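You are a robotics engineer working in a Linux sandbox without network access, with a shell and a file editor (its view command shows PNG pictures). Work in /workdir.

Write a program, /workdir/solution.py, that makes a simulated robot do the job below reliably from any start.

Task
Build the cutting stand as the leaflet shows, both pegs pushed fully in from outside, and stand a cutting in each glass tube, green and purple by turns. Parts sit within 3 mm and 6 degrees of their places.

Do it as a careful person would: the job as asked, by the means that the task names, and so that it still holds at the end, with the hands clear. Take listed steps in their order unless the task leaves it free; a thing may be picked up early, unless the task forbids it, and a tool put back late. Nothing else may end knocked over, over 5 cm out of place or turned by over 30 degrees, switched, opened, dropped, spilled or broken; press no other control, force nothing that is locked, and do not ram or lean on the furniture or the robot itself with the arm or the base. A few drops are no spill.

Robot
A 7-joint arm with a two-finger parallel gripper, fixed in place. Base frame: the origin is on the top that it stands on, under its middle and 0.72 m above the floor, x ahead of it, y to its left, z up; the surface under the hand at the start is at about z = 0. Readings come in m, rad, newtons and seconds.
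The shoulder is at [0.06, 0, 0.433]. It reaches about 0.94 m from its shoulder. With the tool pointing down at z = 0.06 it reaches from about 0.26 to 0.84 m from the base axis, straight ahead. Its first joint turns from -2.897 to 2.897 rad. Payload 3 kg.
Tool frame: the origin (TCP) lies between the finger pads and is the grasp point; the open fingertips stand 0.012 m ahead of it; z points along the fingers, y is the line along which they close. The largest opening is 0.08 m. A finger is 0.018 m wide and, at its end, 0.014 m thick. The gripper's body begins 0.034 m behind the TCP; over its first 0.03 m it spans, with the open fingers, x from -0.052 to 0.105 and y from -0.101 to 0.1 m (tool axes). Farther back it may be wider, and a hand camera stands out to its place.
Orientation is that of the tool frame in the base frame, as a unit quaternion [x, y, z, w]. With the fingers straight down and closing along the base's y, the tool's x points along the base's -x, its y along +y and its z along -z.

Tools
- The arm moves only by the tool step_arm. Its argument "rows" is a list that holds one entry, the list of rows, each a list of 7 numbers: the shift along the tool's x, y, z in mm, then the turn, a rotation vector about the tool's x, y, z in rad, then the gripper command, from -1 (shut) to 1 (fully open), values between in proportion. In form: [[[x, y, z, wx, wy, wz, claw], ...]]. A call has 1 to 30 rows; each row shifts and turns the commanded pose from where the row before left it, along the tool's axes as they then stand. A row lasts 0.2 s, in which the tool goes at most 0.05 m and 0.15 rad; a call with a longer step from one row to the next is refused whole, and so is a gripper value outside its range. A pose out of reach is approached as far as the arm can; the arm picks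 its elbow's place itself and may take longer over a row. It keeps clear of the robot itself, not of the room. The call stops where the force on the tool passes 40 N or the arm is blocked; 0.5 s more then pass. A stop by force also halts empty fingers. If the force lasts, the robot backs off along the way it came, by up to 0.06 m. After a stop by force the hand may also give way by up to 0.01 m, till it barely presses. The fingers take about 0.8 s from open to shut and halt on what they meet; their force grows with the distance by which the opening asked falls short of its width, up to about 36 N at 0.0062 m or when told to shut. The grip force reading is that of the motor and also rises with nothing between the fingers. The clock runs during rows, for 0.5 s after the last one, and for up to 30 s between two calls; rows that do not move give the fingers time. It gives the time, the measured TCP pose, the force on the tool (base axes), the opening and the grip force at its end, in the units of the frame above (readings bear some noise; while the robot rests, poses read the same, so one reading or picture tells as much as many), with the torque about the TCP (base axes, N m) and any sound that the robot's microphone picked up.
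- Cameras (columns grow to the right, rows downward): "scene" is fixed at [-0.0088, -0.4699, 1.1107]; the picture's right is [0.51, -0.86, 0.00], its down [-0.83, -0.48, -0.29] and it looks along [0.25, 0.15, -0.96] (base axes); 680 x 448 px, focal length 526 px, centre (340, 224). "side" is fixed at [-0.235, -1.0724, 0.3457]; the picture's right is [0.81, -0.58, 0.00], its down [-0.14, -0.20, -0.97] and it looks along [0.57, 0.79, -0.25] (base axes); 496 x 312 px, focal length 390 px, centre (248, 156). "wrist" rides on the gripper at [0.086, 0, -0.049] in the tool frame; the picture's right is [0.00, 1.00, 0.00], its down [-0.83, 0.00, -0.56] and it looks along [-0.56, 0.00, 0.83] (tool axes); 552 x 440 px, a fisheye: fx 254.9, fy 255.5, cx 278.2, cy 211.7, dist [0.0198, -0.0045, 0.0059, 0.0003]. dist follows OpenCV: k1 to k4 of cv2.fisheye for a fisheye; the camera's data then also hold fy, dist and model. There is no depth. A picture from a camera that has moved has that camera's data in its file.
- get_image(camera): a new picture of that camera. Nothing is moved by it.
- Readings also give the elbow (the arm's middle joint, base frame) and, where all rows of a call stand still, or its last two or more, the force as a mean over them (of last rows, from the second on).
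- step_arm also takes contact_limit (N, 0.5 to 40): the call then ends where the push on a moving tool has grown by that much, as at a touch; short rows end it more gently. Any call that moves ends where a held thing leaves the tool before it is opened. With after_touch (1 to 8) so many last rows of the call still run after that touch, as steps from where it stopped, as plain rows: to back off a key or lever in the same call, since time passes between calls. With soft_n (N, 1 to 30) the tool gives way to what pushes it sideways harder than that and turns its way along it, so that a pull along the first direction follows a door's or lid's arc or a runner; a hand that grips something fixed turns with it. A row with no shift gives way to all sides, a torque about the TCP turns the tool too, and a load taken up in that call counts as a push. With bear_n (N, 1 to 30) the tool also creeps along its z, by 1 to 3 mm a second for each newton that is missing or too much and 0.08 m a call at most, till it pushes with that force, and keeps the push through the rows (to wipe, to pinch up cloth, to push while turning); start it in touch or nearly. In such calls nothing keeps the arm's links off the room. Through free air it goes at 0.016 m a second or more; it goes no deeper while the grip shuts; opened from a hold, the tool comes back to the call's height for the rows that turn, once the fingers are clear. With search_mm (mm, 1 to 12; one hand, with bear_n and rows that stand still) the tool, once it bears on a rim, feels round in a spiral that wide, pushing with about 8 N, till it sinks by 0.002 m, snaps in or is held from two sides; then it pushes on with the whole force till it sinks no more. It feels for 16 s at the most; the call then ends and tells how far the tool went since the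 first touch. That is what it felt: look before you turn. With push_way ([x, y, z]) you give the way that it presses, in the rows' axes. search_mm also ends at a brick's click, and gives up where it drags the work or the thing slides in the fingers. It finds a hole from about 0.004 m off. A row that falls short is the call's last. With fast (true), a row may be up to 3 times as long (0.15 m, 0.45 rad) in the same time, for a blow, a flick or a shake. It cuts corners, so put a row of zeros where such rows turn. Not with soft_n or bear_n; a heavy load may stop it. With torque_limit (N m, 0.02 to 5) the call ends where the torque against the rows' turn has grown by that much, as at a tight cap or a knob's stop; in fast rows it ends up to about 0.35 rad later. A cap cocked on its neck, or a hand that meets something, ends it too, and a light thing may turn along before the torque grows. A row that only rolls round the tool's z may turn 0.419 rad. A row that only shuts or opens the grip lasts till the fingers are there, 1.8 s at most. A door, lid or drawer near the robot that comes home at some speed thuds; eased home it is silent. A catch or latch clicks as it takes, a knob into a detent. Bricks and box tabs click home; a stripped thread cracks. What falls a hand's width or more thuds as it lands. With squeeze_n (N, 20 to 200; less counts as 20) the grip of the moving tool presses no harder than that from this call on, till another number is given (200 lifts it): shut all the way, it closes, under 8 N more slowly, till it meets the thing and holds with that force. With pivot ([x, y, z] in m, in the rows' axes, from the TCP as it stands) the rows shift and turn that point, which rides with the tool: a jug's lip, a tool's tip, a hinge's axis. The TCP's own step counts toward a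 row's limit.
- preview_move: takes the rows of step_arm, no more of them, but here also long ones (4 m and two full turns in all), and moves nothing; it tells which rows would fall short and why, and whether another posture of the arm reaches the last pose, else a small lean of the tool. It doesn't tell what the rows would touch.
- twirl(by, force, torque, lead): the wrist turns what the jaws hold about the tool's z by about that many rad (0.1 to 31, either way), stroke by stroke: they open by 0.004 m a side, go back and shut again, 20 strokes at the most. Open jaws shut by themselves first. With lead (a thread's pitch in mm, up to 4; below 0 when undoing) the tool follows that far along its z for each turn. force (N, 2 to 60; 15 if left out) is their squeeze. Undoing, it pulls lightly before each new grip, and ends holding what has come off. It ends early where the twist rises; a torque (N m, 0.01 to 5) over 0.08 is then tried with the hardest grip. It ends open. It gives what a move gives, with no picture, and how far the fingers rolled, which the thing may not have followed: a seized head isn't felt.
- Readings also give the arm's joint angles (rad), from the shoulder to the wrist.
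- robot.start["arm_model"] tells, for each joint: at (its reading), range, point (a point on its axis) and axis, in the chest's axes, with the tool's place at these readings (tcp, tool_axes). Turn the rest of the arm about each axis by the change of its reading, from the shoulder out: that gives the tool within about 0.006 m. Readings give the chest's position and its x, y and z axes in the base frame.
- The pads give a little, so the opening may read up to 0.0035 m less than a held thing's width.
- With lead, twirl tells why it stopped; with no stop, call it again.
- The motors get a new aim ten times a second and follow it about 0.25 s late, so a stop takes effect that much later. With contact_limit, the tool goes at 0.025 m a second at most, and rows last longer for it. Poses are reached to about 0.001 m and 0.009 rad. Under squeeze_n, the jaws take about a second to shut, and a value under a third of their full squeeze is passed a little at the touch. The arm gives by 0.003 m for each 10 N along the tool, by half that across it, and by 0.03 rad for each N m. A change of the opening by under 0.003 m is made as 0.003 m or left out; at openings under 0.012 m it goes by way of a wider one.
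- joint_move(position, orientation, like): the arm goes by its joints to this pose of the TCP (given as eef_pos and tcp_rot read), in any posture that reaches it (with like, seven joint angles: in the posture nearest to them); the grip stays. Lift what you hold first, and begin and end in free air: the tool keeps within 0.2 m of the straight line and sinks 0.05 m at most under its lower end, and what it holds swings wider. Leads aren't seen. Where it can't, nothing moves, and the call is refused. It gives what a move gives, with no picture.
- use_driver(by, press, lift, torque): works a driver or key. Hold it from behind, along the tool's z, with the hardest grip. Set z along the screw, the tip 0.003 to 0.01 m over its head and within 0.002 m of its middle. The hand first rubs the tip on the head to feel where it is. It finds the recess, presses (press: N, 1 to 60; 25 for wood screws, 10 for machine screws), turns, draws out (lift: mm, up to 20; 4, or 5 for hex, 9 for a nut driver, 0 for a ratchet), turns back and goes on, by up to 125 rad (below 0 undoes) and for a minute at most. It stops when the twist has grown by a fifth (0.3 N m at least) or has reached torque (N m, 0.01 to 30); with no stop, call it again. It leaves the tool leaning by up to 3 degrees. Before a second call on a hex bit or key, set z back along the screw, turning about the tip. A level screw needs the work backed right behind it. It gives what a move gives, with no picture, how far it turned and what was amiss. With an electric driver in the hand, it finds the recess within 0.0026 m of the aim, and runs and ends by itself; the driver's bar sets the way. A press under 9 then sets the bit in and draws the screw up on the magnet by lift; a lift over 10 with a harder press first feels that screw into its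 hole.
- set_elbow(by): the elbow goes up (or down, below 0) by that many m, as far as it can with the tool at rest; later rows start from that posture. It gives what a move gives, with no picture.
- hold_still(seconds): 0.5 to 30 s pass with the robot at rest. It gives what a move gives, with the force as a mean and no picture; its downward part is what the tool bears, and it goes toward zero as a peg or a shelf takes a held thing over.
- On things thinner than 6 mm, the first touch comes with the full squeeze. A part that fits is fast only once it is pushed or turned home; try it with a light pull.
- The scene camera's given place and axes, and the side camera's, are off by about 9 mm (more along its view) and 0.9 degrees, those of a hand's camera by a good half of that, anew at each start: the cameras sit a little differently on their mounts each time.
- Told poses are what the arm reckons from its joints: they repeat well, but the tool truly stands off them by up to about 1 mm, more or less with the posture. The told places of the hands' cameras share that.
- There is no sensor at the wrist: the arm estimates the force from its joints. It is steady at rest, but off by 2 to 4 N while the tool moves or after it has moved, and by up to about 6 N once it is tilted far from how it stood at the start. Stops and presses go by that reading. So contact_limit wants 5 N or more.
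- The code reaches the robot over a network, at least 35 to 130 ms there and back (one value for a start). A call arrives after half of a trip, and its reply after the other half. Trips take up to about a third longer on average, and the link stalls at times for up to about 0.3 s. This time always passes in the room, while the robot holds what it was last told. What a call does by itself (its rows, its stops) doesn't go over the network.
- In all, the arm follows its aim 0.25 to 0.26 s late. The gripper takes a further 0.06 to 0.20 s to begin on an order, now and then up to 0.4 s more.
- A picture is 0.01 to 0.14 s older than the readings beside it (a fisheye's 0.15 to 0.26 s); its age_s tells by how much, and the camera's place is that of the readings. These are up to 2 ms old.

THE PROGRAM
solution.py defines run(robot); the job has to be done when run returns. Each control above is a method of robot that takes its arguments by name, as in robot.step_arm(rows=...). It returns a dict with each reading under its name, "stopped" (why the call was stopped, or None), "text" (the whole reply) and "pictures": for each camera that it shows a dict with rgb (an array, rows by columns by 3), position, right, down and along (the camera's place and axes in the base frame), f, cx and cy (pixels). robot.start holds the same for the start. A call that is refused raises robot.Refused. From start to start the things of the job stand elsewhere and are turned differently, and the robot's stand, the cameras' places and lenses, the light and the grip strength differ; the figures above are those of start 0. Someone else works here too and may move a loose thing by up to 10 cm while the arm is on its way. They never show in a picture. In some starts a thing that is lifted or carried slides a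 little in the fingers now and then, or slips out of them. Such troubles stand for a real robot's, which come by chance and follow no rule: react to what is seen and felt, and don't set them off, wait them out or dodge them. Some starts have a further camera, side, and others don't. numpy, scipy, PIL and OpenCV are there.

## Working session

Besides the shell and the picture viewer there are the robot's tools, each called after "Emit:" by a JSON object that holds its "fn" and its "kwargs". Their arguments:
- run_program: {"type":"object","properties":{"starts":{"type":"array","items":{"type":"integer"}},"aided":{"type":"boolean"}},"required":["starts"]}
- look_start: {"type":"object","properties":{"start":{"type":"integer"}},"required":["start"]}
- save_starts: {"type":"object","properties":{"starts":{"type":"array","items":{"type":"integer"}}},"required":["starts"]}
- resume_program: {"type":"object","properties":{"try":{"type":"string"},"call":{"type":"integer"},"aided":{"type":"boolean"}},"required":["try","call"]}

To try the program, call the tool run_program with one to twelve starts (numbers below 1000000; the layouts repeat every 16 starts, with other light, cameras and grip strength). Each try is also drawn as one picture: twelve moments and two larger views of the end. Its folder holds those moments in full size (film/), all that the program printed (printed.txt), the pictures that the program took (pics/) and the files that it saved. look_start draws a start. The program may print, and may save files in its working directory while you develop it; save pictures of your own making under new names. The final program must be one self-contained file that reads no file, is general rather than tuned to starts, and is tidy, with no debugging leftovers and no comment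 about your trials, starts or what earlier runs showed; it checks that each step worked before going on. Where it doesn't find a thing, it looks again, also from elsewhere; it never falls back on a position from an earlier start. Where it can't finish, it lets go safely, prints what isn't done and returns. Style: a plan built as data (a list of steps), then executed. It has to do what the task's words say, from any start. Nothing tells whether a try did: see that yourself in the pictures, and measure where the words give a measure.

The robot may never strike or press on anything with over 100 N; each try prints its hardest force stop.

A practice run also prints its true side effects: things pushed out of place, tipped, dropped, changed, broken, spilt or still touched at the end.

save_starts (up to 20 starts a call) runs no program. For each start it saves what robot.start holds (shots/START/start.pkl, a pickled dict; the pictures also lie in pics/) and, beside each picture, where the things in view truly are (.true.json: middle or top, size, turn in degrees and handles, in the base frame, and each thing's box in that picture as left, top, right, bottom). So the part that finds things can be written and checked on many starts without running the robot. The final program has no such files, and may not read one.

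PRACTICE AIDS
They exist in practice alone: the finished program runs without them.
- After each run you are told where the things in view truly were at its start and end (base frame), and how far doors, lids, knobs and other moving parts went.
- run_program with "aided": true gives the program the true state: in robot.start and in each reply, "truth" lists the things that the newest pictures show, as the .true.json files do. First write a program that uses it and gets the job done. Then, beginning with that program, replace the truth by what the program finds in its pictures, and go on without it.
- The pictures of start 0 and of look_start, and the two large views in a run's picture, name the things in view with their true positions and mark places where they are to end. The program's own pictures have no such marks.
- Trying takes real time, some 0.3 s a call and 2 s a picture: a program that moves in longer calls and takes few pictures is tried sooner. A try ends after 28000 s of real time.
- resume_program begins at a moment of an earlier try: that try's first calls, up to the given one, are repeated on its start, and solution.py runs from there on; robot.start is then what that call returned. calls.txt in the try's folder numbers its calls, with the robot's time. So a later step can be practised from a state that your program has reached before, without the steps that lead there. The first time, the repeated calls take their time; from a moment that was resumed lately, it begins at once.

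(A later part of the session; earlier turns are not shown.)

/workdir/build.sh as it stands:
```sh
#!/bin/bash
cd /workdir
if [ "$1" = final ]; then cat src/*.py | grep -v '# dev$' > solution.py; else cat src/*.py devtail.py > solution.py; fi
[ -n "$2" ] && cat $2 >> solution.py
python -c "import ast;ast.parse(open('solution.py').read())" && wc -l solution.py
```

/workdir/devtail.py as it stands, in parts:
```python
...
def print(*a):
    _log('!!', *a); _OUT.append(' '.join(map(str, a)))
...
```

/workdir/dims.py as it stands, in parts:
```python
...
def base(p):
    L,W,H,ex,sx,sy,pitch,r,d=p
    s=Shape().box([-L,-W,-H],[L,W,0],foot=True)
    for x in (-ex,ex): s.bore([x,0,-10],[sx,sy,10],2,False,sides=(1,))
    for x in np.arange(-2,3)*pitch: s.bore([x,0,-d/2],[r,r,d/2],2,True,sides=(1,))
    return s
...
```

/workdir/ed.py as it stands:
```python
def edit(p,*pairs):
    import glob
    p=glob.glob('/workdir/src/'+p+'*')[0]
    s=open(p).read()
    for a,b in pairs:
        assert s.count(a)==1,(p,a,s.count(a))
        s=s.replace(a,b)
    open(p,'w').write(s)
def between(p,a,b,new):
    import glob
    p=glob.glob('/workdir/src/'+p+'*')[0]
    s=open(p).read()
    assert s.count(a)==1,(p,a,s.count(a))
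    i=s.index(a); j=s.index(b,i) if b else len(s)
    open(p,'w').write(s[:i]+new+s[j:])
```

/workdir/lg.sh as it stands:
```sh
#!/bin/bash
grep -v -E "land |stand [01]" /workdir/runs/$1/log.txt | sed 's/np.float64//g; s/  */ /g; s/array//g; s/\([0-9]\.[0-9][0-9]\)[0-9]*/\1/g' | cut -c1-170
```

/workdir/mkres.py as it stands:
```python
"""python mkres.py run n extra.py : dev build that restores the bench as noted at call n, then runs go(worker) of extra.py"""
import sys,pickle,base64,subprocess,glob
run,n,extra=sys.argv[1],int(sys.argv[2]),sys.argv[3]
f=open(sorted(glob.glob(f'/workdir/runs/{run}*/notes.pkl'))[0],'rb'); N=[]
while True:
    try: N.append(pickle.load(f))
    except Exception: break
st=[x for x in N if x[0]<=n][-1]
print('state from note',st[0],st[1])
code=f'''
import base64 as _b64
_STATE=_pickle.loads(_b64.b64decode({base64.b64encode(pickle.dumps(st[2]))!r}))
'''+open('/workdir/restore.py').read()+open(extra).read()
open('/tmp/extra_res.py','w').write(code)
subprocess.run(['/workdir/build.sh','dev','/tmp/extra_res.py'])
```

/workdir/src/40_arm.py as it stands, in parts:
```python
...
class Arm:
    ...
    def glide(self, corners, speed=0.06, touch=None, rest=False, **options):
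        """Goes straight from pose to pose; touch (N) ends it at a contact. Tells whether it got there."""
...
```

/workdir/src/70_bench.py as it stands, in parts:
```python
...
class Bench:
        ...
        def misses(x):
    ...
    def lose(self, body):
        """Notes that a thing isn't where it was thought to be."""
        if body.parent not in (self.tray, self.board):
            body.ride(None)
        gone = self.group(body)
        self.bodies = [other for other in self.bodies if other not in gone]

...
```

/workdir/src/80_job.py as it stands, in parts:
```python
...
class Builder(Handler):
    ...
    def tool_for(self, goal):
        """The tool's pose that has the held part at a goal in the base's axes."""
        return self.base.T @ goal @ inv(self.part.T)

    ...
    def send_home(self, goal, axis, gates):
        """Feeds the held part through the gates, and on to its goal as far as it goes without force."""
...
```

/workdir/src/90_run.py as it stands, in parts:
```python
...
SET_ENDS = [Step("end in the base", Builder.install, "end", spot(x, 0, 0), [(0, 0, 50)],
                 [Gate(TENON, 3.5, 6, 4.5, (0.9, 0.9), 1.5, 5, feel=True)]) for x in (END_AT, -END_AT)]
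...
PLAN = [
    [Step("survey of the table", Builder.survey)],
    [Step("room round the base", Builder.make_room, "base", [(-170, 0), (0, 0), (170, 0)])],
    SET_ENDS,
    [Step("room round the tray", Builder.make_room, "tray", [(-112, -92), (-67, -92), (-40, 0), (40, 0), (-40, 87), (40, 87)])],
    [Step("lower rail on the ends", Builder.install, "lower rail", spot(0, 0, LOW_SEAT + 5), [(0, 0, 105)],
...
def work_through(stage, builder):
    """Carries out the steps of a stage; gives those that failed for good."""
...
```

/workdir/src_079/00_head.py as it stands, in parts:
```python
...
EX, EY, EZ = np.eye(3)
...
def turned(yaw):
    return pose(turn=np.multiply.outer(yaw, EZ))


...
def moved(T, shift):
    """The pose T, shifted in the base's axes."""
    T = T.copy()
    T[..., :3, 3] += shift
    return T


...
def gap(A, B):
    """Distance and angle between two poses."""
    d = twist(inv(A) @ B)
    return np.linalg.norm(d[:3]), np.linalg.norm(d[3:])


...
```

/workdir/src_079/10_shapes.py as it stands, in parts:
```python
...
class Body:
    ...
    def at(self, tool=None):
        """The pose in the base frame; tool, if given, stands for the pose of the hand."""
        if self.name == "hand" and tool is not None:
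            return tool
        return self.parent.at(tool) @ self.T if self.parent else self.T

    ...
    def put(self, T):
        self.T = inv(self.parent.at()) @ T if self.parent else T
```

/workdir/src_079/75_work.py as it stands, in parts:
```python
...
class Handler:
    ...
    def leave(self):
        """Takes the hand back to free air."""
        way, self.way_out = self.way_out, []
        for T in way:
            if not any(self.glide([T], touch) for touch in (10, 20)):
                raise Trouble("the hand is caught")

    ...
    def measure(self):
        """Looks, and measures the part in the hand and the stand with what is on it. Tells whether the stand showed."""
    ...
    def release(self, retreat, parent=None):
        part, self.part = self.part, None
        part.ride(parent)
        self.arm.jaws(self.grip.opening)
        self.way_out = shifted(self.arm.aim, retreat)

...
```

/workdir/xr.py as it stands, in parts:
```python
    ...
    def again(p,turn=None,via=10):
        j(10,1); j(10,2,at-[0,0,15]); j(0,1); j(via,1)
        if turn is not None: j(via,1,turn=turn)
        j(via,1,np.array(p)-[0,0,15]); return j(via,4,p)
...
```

Emit:
{"fn": "resume_program", "kwargs": {"try": "079_start30064", "call": 290}}

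```text
start 30064: the program ran to its end; ended at 872 s after 287 calls; force stops 1, the hardest at 54 N; side effects: cs high is still touched; picture: runs/081_start30064/film.png
truly, at the start (base frame, m): cutting stand base middle [0.212, -0.216, 0.011], turned -61.0 degrees; stand end middle [0.382, 0.046, 0.067], turned -90.0 degrees; cross peg middle [0.185, 0.048, 0.015], turned 119.0 degrees; stand end middle [0.302, 0.046, 0.067], turned -90.0 degrees; cross peg middle [0.23, 0.048, 0.015], turned 119.0 degrees; lower rail middle [0.298, 0.136, 0.02], turned 0.0 degrees; top rail middle [0.298, 0.223, 0.02], turned 0.0 degrees; glass tube middle [0.215, -0.44, 0.066], turned -90.0 degrees; mint cutting middle [0.332, -0.44, 0.086], turned -90.0 degrees; glass tube middle [0.215, -0.49, 0.066], turned -90.0 degrees; inch plant cutting middle [0.436, -0.568, 0.013], turned -71.0 degrees; glass tube middle [0.215, -0.54, 0.066], turned -90.0 degrees; mint cutting middle [0.332, -0.49, 0.086], turned -90.0 degrees; glass tube middle [0.215, -0.59, 0.066], turned -90.0 degrees; inch plant cutting middle [0.24, -0.696, 0.008], turned 79.0 degrees; glass tube middle [0.215, -0.64, 0.066], turned -90.0 degrees
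truly, at the end (base frame, m): cutting stand base middle [0.289, -0.366, 0.015], turned -78.0 degrees; stand end middle [0.315, -0.479, 0.07], turned -78.0 degrees; cross peg middle [0.255, 0.036, 0.015], turned 109.0 degrees; stand end middle [0.253, -0.251, 0.073], turned -78.0 degrees; lower rail middle [0.337, 0.153, 0.02], turned 16.0 degrees; top rail middle [0.167, -0.549, 0.206], turned 88.0 degrees; glass tube middle [0.107, -0.605, 0.066], turned -64.0 degrees; mint cutting middle [0.214, -0.552, 0.086], turned -67.0 degrees; glass tube middle [0.13, -0.647, 0.066], turned -61.0 degrees; inch plant cutting middle [0.435, -0.584, 0.009], turned -72.0 degrees; glass tube middle [0.153, -0.693, 0.066], turned -63.0 degrees; mint cutting middle [0.235, -0.598, 0.086], turned -64.0 degrees; glass tube middle [0.175, -0.738, 0.066], turned -64.0 degrees; inch plant cutting middle [0.248, -0.8, 0.008], turned 102.0 degrees; glass tube middle [0.197, -0.782, 0.066], turned -65.0 degrees; mint cutting middle [0.255, -0.644, 0.086], turned -64.0 degrees
16 messages; last: end in the base: the stand is nowhere to be seen | tion.py", line 3032, in carry_on
    if work_through(stage, w): print('FAILED'); break
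       ~~~~~~~~~~~~^^^^^^^^^^
  File "solution.py", line 2929, in work_through
    checkpoint(builder, step)  # dev
    ~~~~~~~~~~^^^^^^^^^^^^^^^
  File "solution.py", line 2978, in checkpoint
    if len(_OUT) > _CAP: raise RuntimeError('cap')
                         ^^^^^^^^^^^^^^^^^^^^^^^^^
RuntimeError: cap
 real 773
```

```bash
cd /workdir && ./lg.sh 081_start30064 | grep -v candidate | cut -c1-150 | head -50; cat > x1.py <<'E'
def go(w):
    step = PLAN[4][0]
    goal = min((step.place @ turned(a) for a in (0, np.pi)), key=lambda g: gap(w.base.T @ g, w.part.at())[1])
    w.measure()
    w.send_home(goal, EZ, step.gates)
    w.release([0.06 * EZ]); w.leave()
E
./py mkres.py 079_start30076 184 x1.py
```

```text
[3] === step lower rail on the ends t 392.6 cpu 1 MB 111
 [6] STOP the force on the tool passed its limit at 54 N (the readings are from after the stop); the commanded pose is now the measured one F=[0.0, 0.
!! lower rail on the ends: the arm met something on its way
[7] === step end in the base t 409.6 cpu 2 MB 116
[9] held 0.19 119 [-1.87 0.39 -0.7 0.02 24.55 0.1 ]
[16] search base False [ 289.59 -169.86 22.32 -0.06 -0.02 -91.06]
[24] search base True [ 288.97 -366.46 22. 0. 0. -77.67]
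!! end in the base: the base has moved
[24] === step end in the base t 431.4 cpu 8 MB 233
[25] held 0.14 119 [-2.04 0.43 -0.88 0.02 24.62 0.21]
[25] sight end Match(share=0.02, count=11) [ 0. -0. 0. 0. 0. -0.]
[29] held 0.14 122 [-1.87 0.33 -0.71 0.08 24.42 0. ]
[37] search base False [ 289.68 -367.08 23.7 -0.24 -0.19 -77.29]
[54] search base False [ 289.68 -367.08 23.7 -0.24 -0.19 -77.29]
!! end in the base: the base has moved
[54] === step lower rail on the ends t 477.8 cpu 15 MB 273
[60] search base False [ 289.68 -367.08 23.7 -0.24 -0.19 -77.29]
[66] search base False [ 289.68 -367.08 23.7 -0.24 -0.19 -77.29]
!! lower rail on the ends: the stand is nowhere to be seen
[66] === step end in the base t 505.1 cpu 19 MB 273
[73] search base False [ 289.68 -367.08 23.7 -0.24 -0.19 -77.29]
[90] search base False [ 289.68 -367.08 23.7 -0.24 -0.19 -77.29]
!! end in the base: the stand is nowhere to be seen
[90] === step end in the base t 540.3 cpu 24 MB 273
[96] search base False [ 289.68 -367.08 23.7 -0.24 -0.19 -77.29]
[102] search base False [ 289.68 -367.08 23.7 -0.24 -0.19 -77.29]
!! end in the base: the stand is nowhere to be seen
[102] === step end in the base t 567.1 cpu 29 MB 273
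[109] search base False [ 289.68 -367.08 23.7 -0.24 -0.19 -77.29]
[126] search base False [ 289.68 -367.08 23.7 -0.24 -0.19 -77.29]
!! end in the base: the stand is nowhere to be seen
[126] === step end in the base t 602.4 cpu 33 MB 273
[132] search base False [ 289.68 -367.08 23.7 -0.24 -0.19 -77.29]
[138] search base False [ 289.68 -367.08 23.7 -0.24 -0.19 -77.29]
!! end in the base: the stand is nowhere to be seen
[138] === step lower rail on the ends t 628.7 cpu 37 MB 273
[145] search base False [ 289.68 -367.08 23.7 -0.24 -0.19 -77.29]
[162] search base False [ 289.68 -367.08 23.7 -0.24 -0.19 -77.29]
!! lower rail on the ends: the stand is nowhere to be seen
[162] === step end in the base t 662.9 cpu 41 MB 273
[168] search base False [ 289.68 -367.08 23.7 -0.24 -0.19 -77.29]
[174] search base False [ 289.68 -367.08 23.7 -0.24 -0.19 -77.29]
!! end in the base: the stand is nowhere to be seen
[174] === step end in the base t 689.5 cpu 46 MB 273
[181] search base False [ 289.68 -367.08 23.7 -0.24 -0.19 -77.29]
[198] search base False [ 289.68 -367.08 23.7 -0.24 -0.19 -77.29]
!! end in the base: the stand is nowhere to be seen
[198] === step end in the base t 724.3 cpu 49 MB 273
[204] search base False [ 289.68 -367.08 23.7 -0.24 -0.19 -77.29]
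[210] search base False [ 289.68 -367.08 23.7 -0.24 -0.19 -77.29]
3047 solution.py
state from note 184   gate
```

Emit:
{"fn": "resume_program", "kwargs": {"try": "079_start30076", "call": 184}}

```text
start 30076: the program ran to its end; ended at 329 s after 33 calls; force stops 0; side effects: none; picture: runs/082_start30076/film.png
truly, at the start (base frame, m): cutting stand base middle [0.328, 0.378, 0.011], turned 76.0 degrees; stand end middle [0.218, 0.131, 0.067], turned 85.0 degrees; cross peg middle [0.414, 0.115, 0.015], turned -65.0 degrees; stand end middle [0.297, 0.125, 0.067], turned 85.0 degrees; cross peg middle [0.369, 0.118, 0.015], turned -65.0 degrees; lower rail middle [0.295, 0.035, 0.02], turned 175.0 degrees; top rail middle [0.288, -0.052, 0.02], turned 175.0 degrees; glass tube middle [0.335, 0.59, 0.066], turned 90.0 degrees; mint cutting middle [0.131, 0.463, 0.009], turned 136.0 degrees; glass tube middle [0.335, 0.64, 0.066], turned 90.0 degrees; inch plant cutting middle [0.143, 0.683, 0.027], turned 169.0 degrees; glass tube middle [0.335, 0.69, 0.066], turned 90.0 degrees; mint cutting middle [0.132, 0.669, 0.013], turned 129.0 degrees; glass tube middle [0.335, 0.74, 0.066], turned 90.0 degrees; inch plant cutting middle [0.178, 0.84, 0.013], turned -50.0 degrees; glass tube middle [0.335, 0.79, 0.066], turned 90.0 degrees
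truly, at the end (base frame, m): cutting stand base middle [0.344, 0.368, 0.011], turned 70.0 degrees; stand end middle [0.304, 0.257, 0.063], turned 70.0 degrees; cross peg middle [0.414, 0.115, 0.015], turned -94.0 degrees; stand end middle [0.384, 0.479, 0.063], turned 70.0 degrees; cross peg middle [0.369, 0.118, 0.015], turned -94.0 degrees; lower rail middle [0.344, 0.368, 0.051], turned -110.0 degrees; top rail middle [0.288, -0.052, 0.02], turned 175.0 degrees; glass tube middle [0.335, 0.59, 0.066], turned 90.0 degrees; mint cutting middle [0.131, 0.463, 0.009], turned 136.0 degrees; glass tube middle [0.335, 0.64, 0.066], turned 90.0 degrees; inch plant cutting middle [0.143, 0.683, 0.027], turned 169.0 degrees; glass tube middle [0.335, 0.69, 0.066], turned 90.0 degrees; mint cutting middle [0.132, 0.669, 0.013], turned 129.0 degrees; glass tube middle [0.335, 0.74, 0.066], turned 90.0 degrees; inch plant cutting middle [0.178, 0.84, 0.013], turned -50.0 degrees; glass tube middle [0.335, 0.79, 0.066], turned 90.0 degrees
0 messages; last:  real 61
```

```bash
cd /workdir && ./lg.sh 082_start30076 | grep -E "gate|inside|home|!!" | cut -c1-150 | head -50
```

```text
[4] gate 77.0 tip 0 [0. 0. 0.]
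[8] inside [ 0.04 -0.78 -1.51 0.58 1.65 -17.3 ]
[8] gate 77.0 tip 0 [0. 0. 0.]
[12] inside [ 0.12 0.21 -1.93 0.57 -0.16 -16.54]
[12] gate 77.0 tip 0 [-0.24 0. 0. ]
[16] inside [ 0.2 1.2 -4.87 0.5 -0.43 -16.68]
[16] gate 42.0 tip 1 [0. 0. 0.]
[23] inside [-0.77 -0.04 3.56 -0.61 0.08 -5.03]
[23] gate 42.0 tip 0 [-0.24 0. 0. ]
[28] inside [ -0.68 -0.59 -5.15 -0.52 -0.49 -13.84]
[31] home [0.06 0.62 0.68 0.06 0.87 0.6 ]
```

```bash
cd /workdir && cat > e1.py <<'E'
from ed import edit
edit('80',('''        finally:
            if self.part and kind == "rail":    # a rail that has turned in the fingers is levelled, or it would lift the ends
                level = (self.misses(goal) @ axis).max() * axis
                self.way_out = [self.tool_for(moved(goal, shift)) for shift in (level, *way[::-1])]
''','''        except Trouble:
            if self.part and kind == "rail":
                self.unthread(goal, way[0], put.retreat)
            raise
'''),
('''    def install(self, step):''','''    def unthread(self, goal, lift, retreat):
        """Lifts the held rail off the ends again, level so as not to jam. If the stand comes along, it's set down again."""
        rail, level = self.part, self.tool_for(moved(goal, self.misses(goal)[:, 2].max() * EZ))
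        self.way_out = [level, self.tool_for(moved(goal, lift))]
        self.leave()
        if not self.measure():
            self.glide([level], 7)
            self.release(retreat)
            self.lose(rail, "sticks on the ends")

    def install(self, step):'''))
E
./py e1.py; cat > x1.py <<'E'
def go(w):
    step = PLAN[4][0]
    goal = min((step.place @ turned(a) for a in (0, np.pi)), key=lambda g: gap(w.base.T @ g, w.part.at())[1])
    w.measure(); T = w.arm.aim
    w.leave(); print('hanging', w.measure())
    w.glide([T], 7); print('back', w.measure())
    w.unthread(goal, .105 * EZ, [.06 * EZ])
    print(work_through(SET_ENDS, w), w.part)
E
./py mkres.py 079_start30064 290 x1.py
```

```text
3059 solution.py
state from note 290 === step
```

Emit:
{"fn": "resume_program", "kwargs": {"try": "079_start30064", "call": 290}}

```text
start 30064: the program ran to its end; ended at 418 s after 32 calls; force stops 0; side effects: cs high is still touched; picture: runs/083_start30064/film.png
truly, at the start (base frame, m): cutting stand base middle [0.212, -0.216, 0.011], turned -61.0 degrees; stand end middle [0.382, 0.046, 0.067], turned -90.0 degrees; cross peg middle [0.185, 0.048, 0.015], turned 119.0 degrees; stand end middle [0.302, 0.046, 0.067], turned -90.0 degrees; cross peg middle [0.23, 0.048, 0.015], turned 119.0 degrees; lower rail middle [0.298, 0.136, 0.02], turned 0.0 degrees; top rail middle [0.298, 0.223, 0.02], turned 0.0 degrees; glass tube middle [0.215, -0.44, 0.066], turned -90.0 degrees; mint cutting middle [0.332, -0.44, 0.086], turned -90.0 degrees; glass tube middle [0.215, -0.49, 0.066], turned -90.0 degrees; inch plant cutting middle [0.436, -0.568, 0.013], turned -71.0 degrees; glass tube middle [0.215, -0.54, 0.066], turned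 -90.0 degrees; mint cutting middle [0.332, -0.49, 0.086], turned -90.0 degrees; glass tube middle [0.215, -0.59, 0.066], turned -90.0 degrees; inch plant cutting middle [0.24, -0.696, 0.008], turned 79.0 degrees; glass tube middle [0.215, -0.64, 0.066], turned -90.0 degrees
truly, at the end (base frame, m): cutting stand base middle [0.291, -0.163, 0.011], turned -91.0 degrees; stand end middle [0.289, -0.281, 0.063], turned -91.0 degrees; cross peg middle [0.255, 0.036, 0.015], turned 109.0 degrees; stand end middle [0.292, -0.045, 0.063], turned -91.0 degrees; cross peg middle [0.301, 0.045, 0.015], turned 107.0 degrees; lower rail middle [0.337, 0.153, 0.02], turned 16.0 degrees; top rail middle [0.339, -0.077, 0.162], turned 154.0 degrees; glass tube middle [0.215, -0.44, 0.066], turned -90.0 degrees; mint cutting middle [0.332, -0.44, 0.086], turned -90.0 degrees; glass tube middle [0.215, -0.49, 0.066], turned -90.0 degrees; inch plant cutting middle [0.436, -0.568, 0.013], turned -71.0 degrees; glass tube middle [0.215, -0.54, 0.066], turned -90.0 degrees; mint cutting middle [0.332, -0.49, 0.086], turned -90.0 degrees; glass tube middle [0.215, -0.59, 0.066], turned -90.0 degrees; inch plant cutting middle [0.24, -0.696, 0.008], turned 79.0 degrees; glass tube middle [0.215, -0.64, 0.066], turned -90.0 degrees
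3 messages; last: back True | [] <<run_path>.Body object at 0x7ff9550bb950> real 52
```

```bash
cd /workdir && grep -v "land\|candid" runs/083_start30064/log.txt | sed 's/  */ /g' | cut -c1-150 | head -50
```

```text
[4] held 0.76 113 [-1.83 0.3 -0.74 0.13 24.58 0.13]
[4] stand 0.89 31 False [ 289.3 -169.84 22.19 -0.07 -0. -91.16] lean 0.0
[6] held 0.77 124 [-1.97 0.31 -0.71 0.12 24.03 0.1 ]
[6] stand 0.22 29 False [ 289.3 -169.84 22.19 -0.07 -0. -91.16] lean 0.0
!! hanging False
 [7] STOP row 7 touch F=[-0.5, 0.3, 0.4]
[9] held 0.78 129 [-2.01 0.29 -0.77 0.14 25.67 0.16]
[9] stand 0.75 52 True [ 291.12 -162.78 21.4 0. -0.21 -90.79] lean -0.0
!! back True
[12] held 0.79 136 [-2.01 0.34 -0.77 0.09 25.81 0.1 ]
[12] stand 0.88 43 False [ 290.64 -162.94 21.47 0.02 -0.05 -90.97] lean 0.0
[12] === step end in the base t 404.5 cpu 2 MB 160
[13] held 0.8 136 [-2.01 0.35 -0.78 0.1 25.81 0.09]
[13] stand 0.87 43 False [ 290.8 -162.96 21.49 0.05 -0.05 -90.97] lean -0.0
[13] sight end Match(share=0.8995721191167831, count=10) [-0.03 0.07 0.01 -0.02 -0.06 -0.02]
[13] === step end in the base t 404.5 cpu 2 MB 165
[14] held 0.81 134 [-2.01 0.34 -0.79 0.11 25.8 0.1 ]
[14] stand 0.84 42 False [ 290.85 -162.84 21.66 0.05 -0.01 -90.98] lean 0.0
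[14] sight end Match(share=0.5825846240375981, count=6) [-0. 0.07 0.03 -0.06 0. -0.02]
 [16] REFUSED joint_move: it found no way there; nothing moved
 [17] REFUSED joint_move: it found no way there; nothing moved
 [18] REFUSED joint_move: it found no way there; nothing moved
 [19] REFUSED joint_move: it found no way there; nothing moved
 [20] REFUSED joint_move: it found no way there; nothing moved
 [21] REFUSED joint_move: it found no way there; nothing moved
 [23] REFUSED joint_move: it found no way there; nothing moved
 [24] REFUSED joint_move: it found no way there; nothing moved
 [26] REFUSED joint_move: it found no way there; nothing moved
[32] held 0.67 130 [-2.12 0.23 -0.81 0.02 25.78 0.1 ]
[32] stand 0.86 131 False [ 290.82 -163.32 22.26 0.05 -0.08 -90.85] lean 0.0
[32] sight end Match(share=0.82906394302845, count=45) [-0.06 0.19 0.04 -0.08 0.01 -0.4 ]
!! [] <<run_path>.Body object at 0x7ff9550bb950>
```

```bash
cd /workdir && cat build.sh && ls src && wc -l src/* && ls runs 2>/dev/null | tail -5; ls | head -80
```

```text
#!/bin/bash
cd /workdir
if [ "$1" = final ]; then cat src/*.py | grep -v '# dev$' > solution.py; else cat src/*.py devtail.py > solution.py; fi
[ -n "$2" ] && cat $2 >> solution.py
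python -c "import ast;ast.parse(open('solution.py').read())" && wc -l solution.py
00_head.py
10_shapes.py
20_vision.py
25_plants.py
30_reach.py
40_arm.py
50_grips.py
55_plan.py
60_loosen.py
70_bench.py
75_work.py
80_job.py
90_run.py
   100 src/00_head.py
   301 src/10_shapes.py
   320 src/20_vision.py
   185 src/25_plants.py
   300 src/30_reach.py
   126 src/40_arm.py
   135 src/50_grips.py
   221 src/55_plan.py
   155 src/60_loosen.py
   356 src/70_bench.py
   410 src/75_work.py
   280 src/80_job.py
    73 src/90_run.py
  2962 total
079_start30076
080_start30064
081_start30064
082_start30076
083_start30064
ba0.py
ba1.py
build.sh
cal0.npy
cal7.npy
dev.py
devtail.py
dims.py
dims2.py
dims3.py
e1.py
ed.py
empty.py
fit7.pkl
head_x.py
hm.py
hov.py
kin.py
lg.sh
lib0.py
mkres.py
ov.py
pics
py
restore.py
runs
scenecal.pkl
sheet.py
shots
sol_035.py
solution.py
src
src_008
src_018
src_024
src_028
src_031
src_035
src_054
src_068
src_069
src_070
src_073
src_078
src_079
start0
states8.pkl
syn1.txt
t1.py
t10.py
t100.py
t101.py
t102.py
t103.py
t104.py
t105.py
t106.py
t107.py
t108.py
t109.py
t11.py
t110.py
t111.py
t112.py
t113.py
t114.py
t115.py
t116.py
t117.py
t118.py
t119.py
t12.py
t120.py
t121.py
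t13.py
t14.py
t15.py
t16.py
t17.py
t18.py
```

```bash
cd /workdir && diff -r src_079 src
```

```text
diff -r src_079/20_vision.py src/20_vision.py
282a283,289
> def paleness(rail, views):
>     """Above 0 if the views show a rail of light wood there, and below 0 if a dark one."""
>     points = carry(rail.at(), np.array(list(itertools.product(range(-100, 101, 40), (-14, 0, 14), [0]))) * MM)
>     return np.mean([np.log((np.median(sample(view.rgb, view.project(points)).mean(-1)) + 1) / (1.42 * np.median(view.rgb) + 1))
>                     for view in views])
> 
> 
diff -r src_079/40_arm.py src/40_arm.py
21a22
>         self.bumps = []         # where the tool was when the arm met something in a quick move
101,102c102,109
<         """Goes by its joints to this posture, in halves if the robot won't do it at once. Tells whether it got there."""
<         T = forward(q)[0]
---
>         """Goes by its joints to this posture, in halves if need be, and slowly near a bump. Tells whether it got there."""
>         way, long = forward(np.linspace(self.q, q, 12))[0], np.abs(q - self.q).max() > 0.6
>         if any(np.linalg.norm(way[:, :3, 3] - bump, axis=1).min() < 0.12 for bump in self.bumps):
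>             if long:
>                 return self.swing((self.q + q) / 2) and self.swing(q)
>             if not self.glide(way[3::4], touch=12) and self.stopped:
>                 return False
>         T = way[-1]
107c114
<             return np.abs(q - self.q).max() > 0.6 and self.swing((self.q + q) / 2) and self.swing(q)
---
>             return long and self.swing((self.q + q) / 2) and self.swing(q)
108a116,117
>         if self.stopped and "left the tool" not in self.stopped:
>             self.bumps.append(self.T[:3, 3])
diff -r src_079/70_bench.py src/70_bench.py
156,157c156,159
<                 match = pooled({member: found[member] for member in members})
<                 quality = match.share * match.count / (match.count + 0.04 * pieces + 1) + grace * (T is place)
---
>                 # One of the riders may have slid.
>                 match, *fewer = (pooled({b: found[b] for b in members if b is not slid}) for slid in [None] + members[1:])
>                 share = max([match.share] + [rest.share - 0.05 for rest in fewer])
>                 quality = share * match.count / (match.count + 0.04 * pieces + 1) + grace * (T is place)
290a293,294
>             elif part.kind == "rail":
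>                 quality += np.clip(paleness(part, views) * (1 if part.name == "top rail" else -1), -0.3, 0)
345a350,351
>         if body.parent and body.parent not in self.bodies and self.search(body.parent):
>             return True
diff -r src_079/80_job.py src/80_job.py
123,131c123,129
<     def feed(self, goal, axis, gate, aside):
<         """Gets the held part's tips through a gate, one after the other. aside keeps where each of them went in."""
<         tips = np.array(TIPS[self.part.kind]) * MM
<         across = np.array([v for v in np.eye(3) if abs(v @ axis) < 0.5])
<         tolerances = across / (0.55 * MM * np.array(gate.play))[:, None]
<         strides = np.equal(gate.play, min(gate.play)) * gate.stride * MM
<         stroke, centres = (gate.hover + gate.plunge) * MM, aside.copy()
<         pecks = [iter(PECKS[:gate.tries]) for _ in tips]
<         while (waiting := self.misses(goal) @ axis > (gate.mouth - gate.passed) * MM).any():
---
>     def feed(self, goal, axis, gates, aside):
>         """Gets the held part's tips through the gates, one after the other. aside keeps where each of them went in."""
>         tips, start = np.array(TIPS[self.part.kind]) * MM, aside.copy()
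>         tries, offsets = np.zeros((len(gates), len(tips)), int), np.zeros((len(gates), len(tips), 3))
>         while (outside := self.misses(goal) @ axis > [[(gate.mouth - gate.passed) * MM] for gate in gates]).any():
>             index = outside.any(1).argmax()
>             gate, waiting = gates[index], outside[index]
133,134c131
<             peck = next(pecks[lead], None)
<             if peck is None and gate.optional:
---
>             if tries[index, lead] == gate.tries and gate.optional:
136c133
<             if peck is None:
---
>             if tries[index, lead] == gate.tries:
138c135,138
<             aside[lead] = centres[lead] + strides * peck @ across
---
>             across, stroke = np.array([v for v in np.eye(3) if abs(v @ axis) < 0.5]), (gate.hover + gate.plunge) * MM
>             offsets[index, lead] = np.equal(gate.play, min(gate.play)) * gate.stride * MM * PECKS[tries[index, lead]] @ across
>             tries[index, lead] += 1
>             aside[:] = start + offsets.sum(0)
142c142
<             self.line_up_at(before, lead, axis, tolerances)
---
>             self.line_up_at(before, lead, axis, across / (0.55 * MM * np.array(gate.play))[:, None])
161,162c161
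<             for gate in gates:
<                 self.feed(goal, axis, gate, aside)
---
>             self.feed(goal, axis, gates, aside)
176a176,185
>     def unthread(self, goal, lift, retreat):
>         """Lifts the held rail off the ends again, level so as not to jam. If the stand comes along, it's set down again."""
>         rail, level = self.part, self.tool_for(moved(goal, self.misses(goal)[:, 2].max() * EZ))
>         self.way_out = [level, self.tool_for(moved(goal, lift))]
>         self.leave()
>         if not self.measure():
>             self.glide([level], 7)
>             self.release(retreat)
>             self.lose(rail, "sticks on the ends")
> 
202c211,216
<         self.send_home(tilt @ goal, axis, [gate._replace(mouth=gate.mouth - raised) for gate in step.gates])
---
>         try:
>             self.send_home(tilt @ goal, axis, [gate._replace(mouth=gate.mouth - raised) for gate in step.gates])
>         except Trouble:
>             if self.part and kind == "rail":
>                 self.unthread(goal, way[0], put.retreat)
>             raise
diff -r src_079/90_run.py src/90_run.py
6,7c6,7
< # and the gates on that way.
< Step = collections.namedtuple("Step", "text action part place way gates", defaults=[None] * 4)
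---
> # the gates on that way, and the earlier steps that are checked again if it fails.
> Step = collections.namedtuple("Step", "text action part place way gates needs", defaults=[None, None, None, (), ()])
14a15,16
> SET_ENDS = [Step("end in the base", Builder.install, "end", spot(x, 0, 0), [(0, 0, 50)],
>                  [Gate(TENON, 3.5, 6, 4.5, (0.9, 0.9), 1.5, 5, feel=True)]) for x in (END_AT, -END_AT)]
27,28c29
<     [Step("end in the base", Builder.install, "end", spot(x, 0, 0), [(0, 0, 50)],
<           [Gate(TENON, 3.5, 6, 4.5, (0.9, 0.9), 1.5, 5, feel=True)]) for x in (END_AT, -END_AT)],
---
>     SET_ENDS,
31c32
<           [slot(END_TOP - LOW_SEAT, (0.55, 3)), slot(TOP_SEAT - LOW_SEAT, (2, 0.45))])],
---
>           [slot(END_TOP - LOW_SEAT, (0.55, 3)), slot(TOP_SEAT - LOW_SEAT, (2, 0.45))], SET_ENDS)],
35c36
<     [Step(f"tube {tube + 1} in the stand", Builder.install, "tube", spot(-x, 0, -CUP_DEPTH), [(0, 0, 135)], [])
---
>     [Step(f"tube {tube + 1} in the stand", Builder.install, "tube", spot(-x, 0, -CUP_DEPTH), [(0, 0, 135)])
56c57
<                 queue.append((step, tries + 1))
---
>                 queue += [(earlier, 1) for earlier in step.needs] + [(step, tries + 1)]
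```

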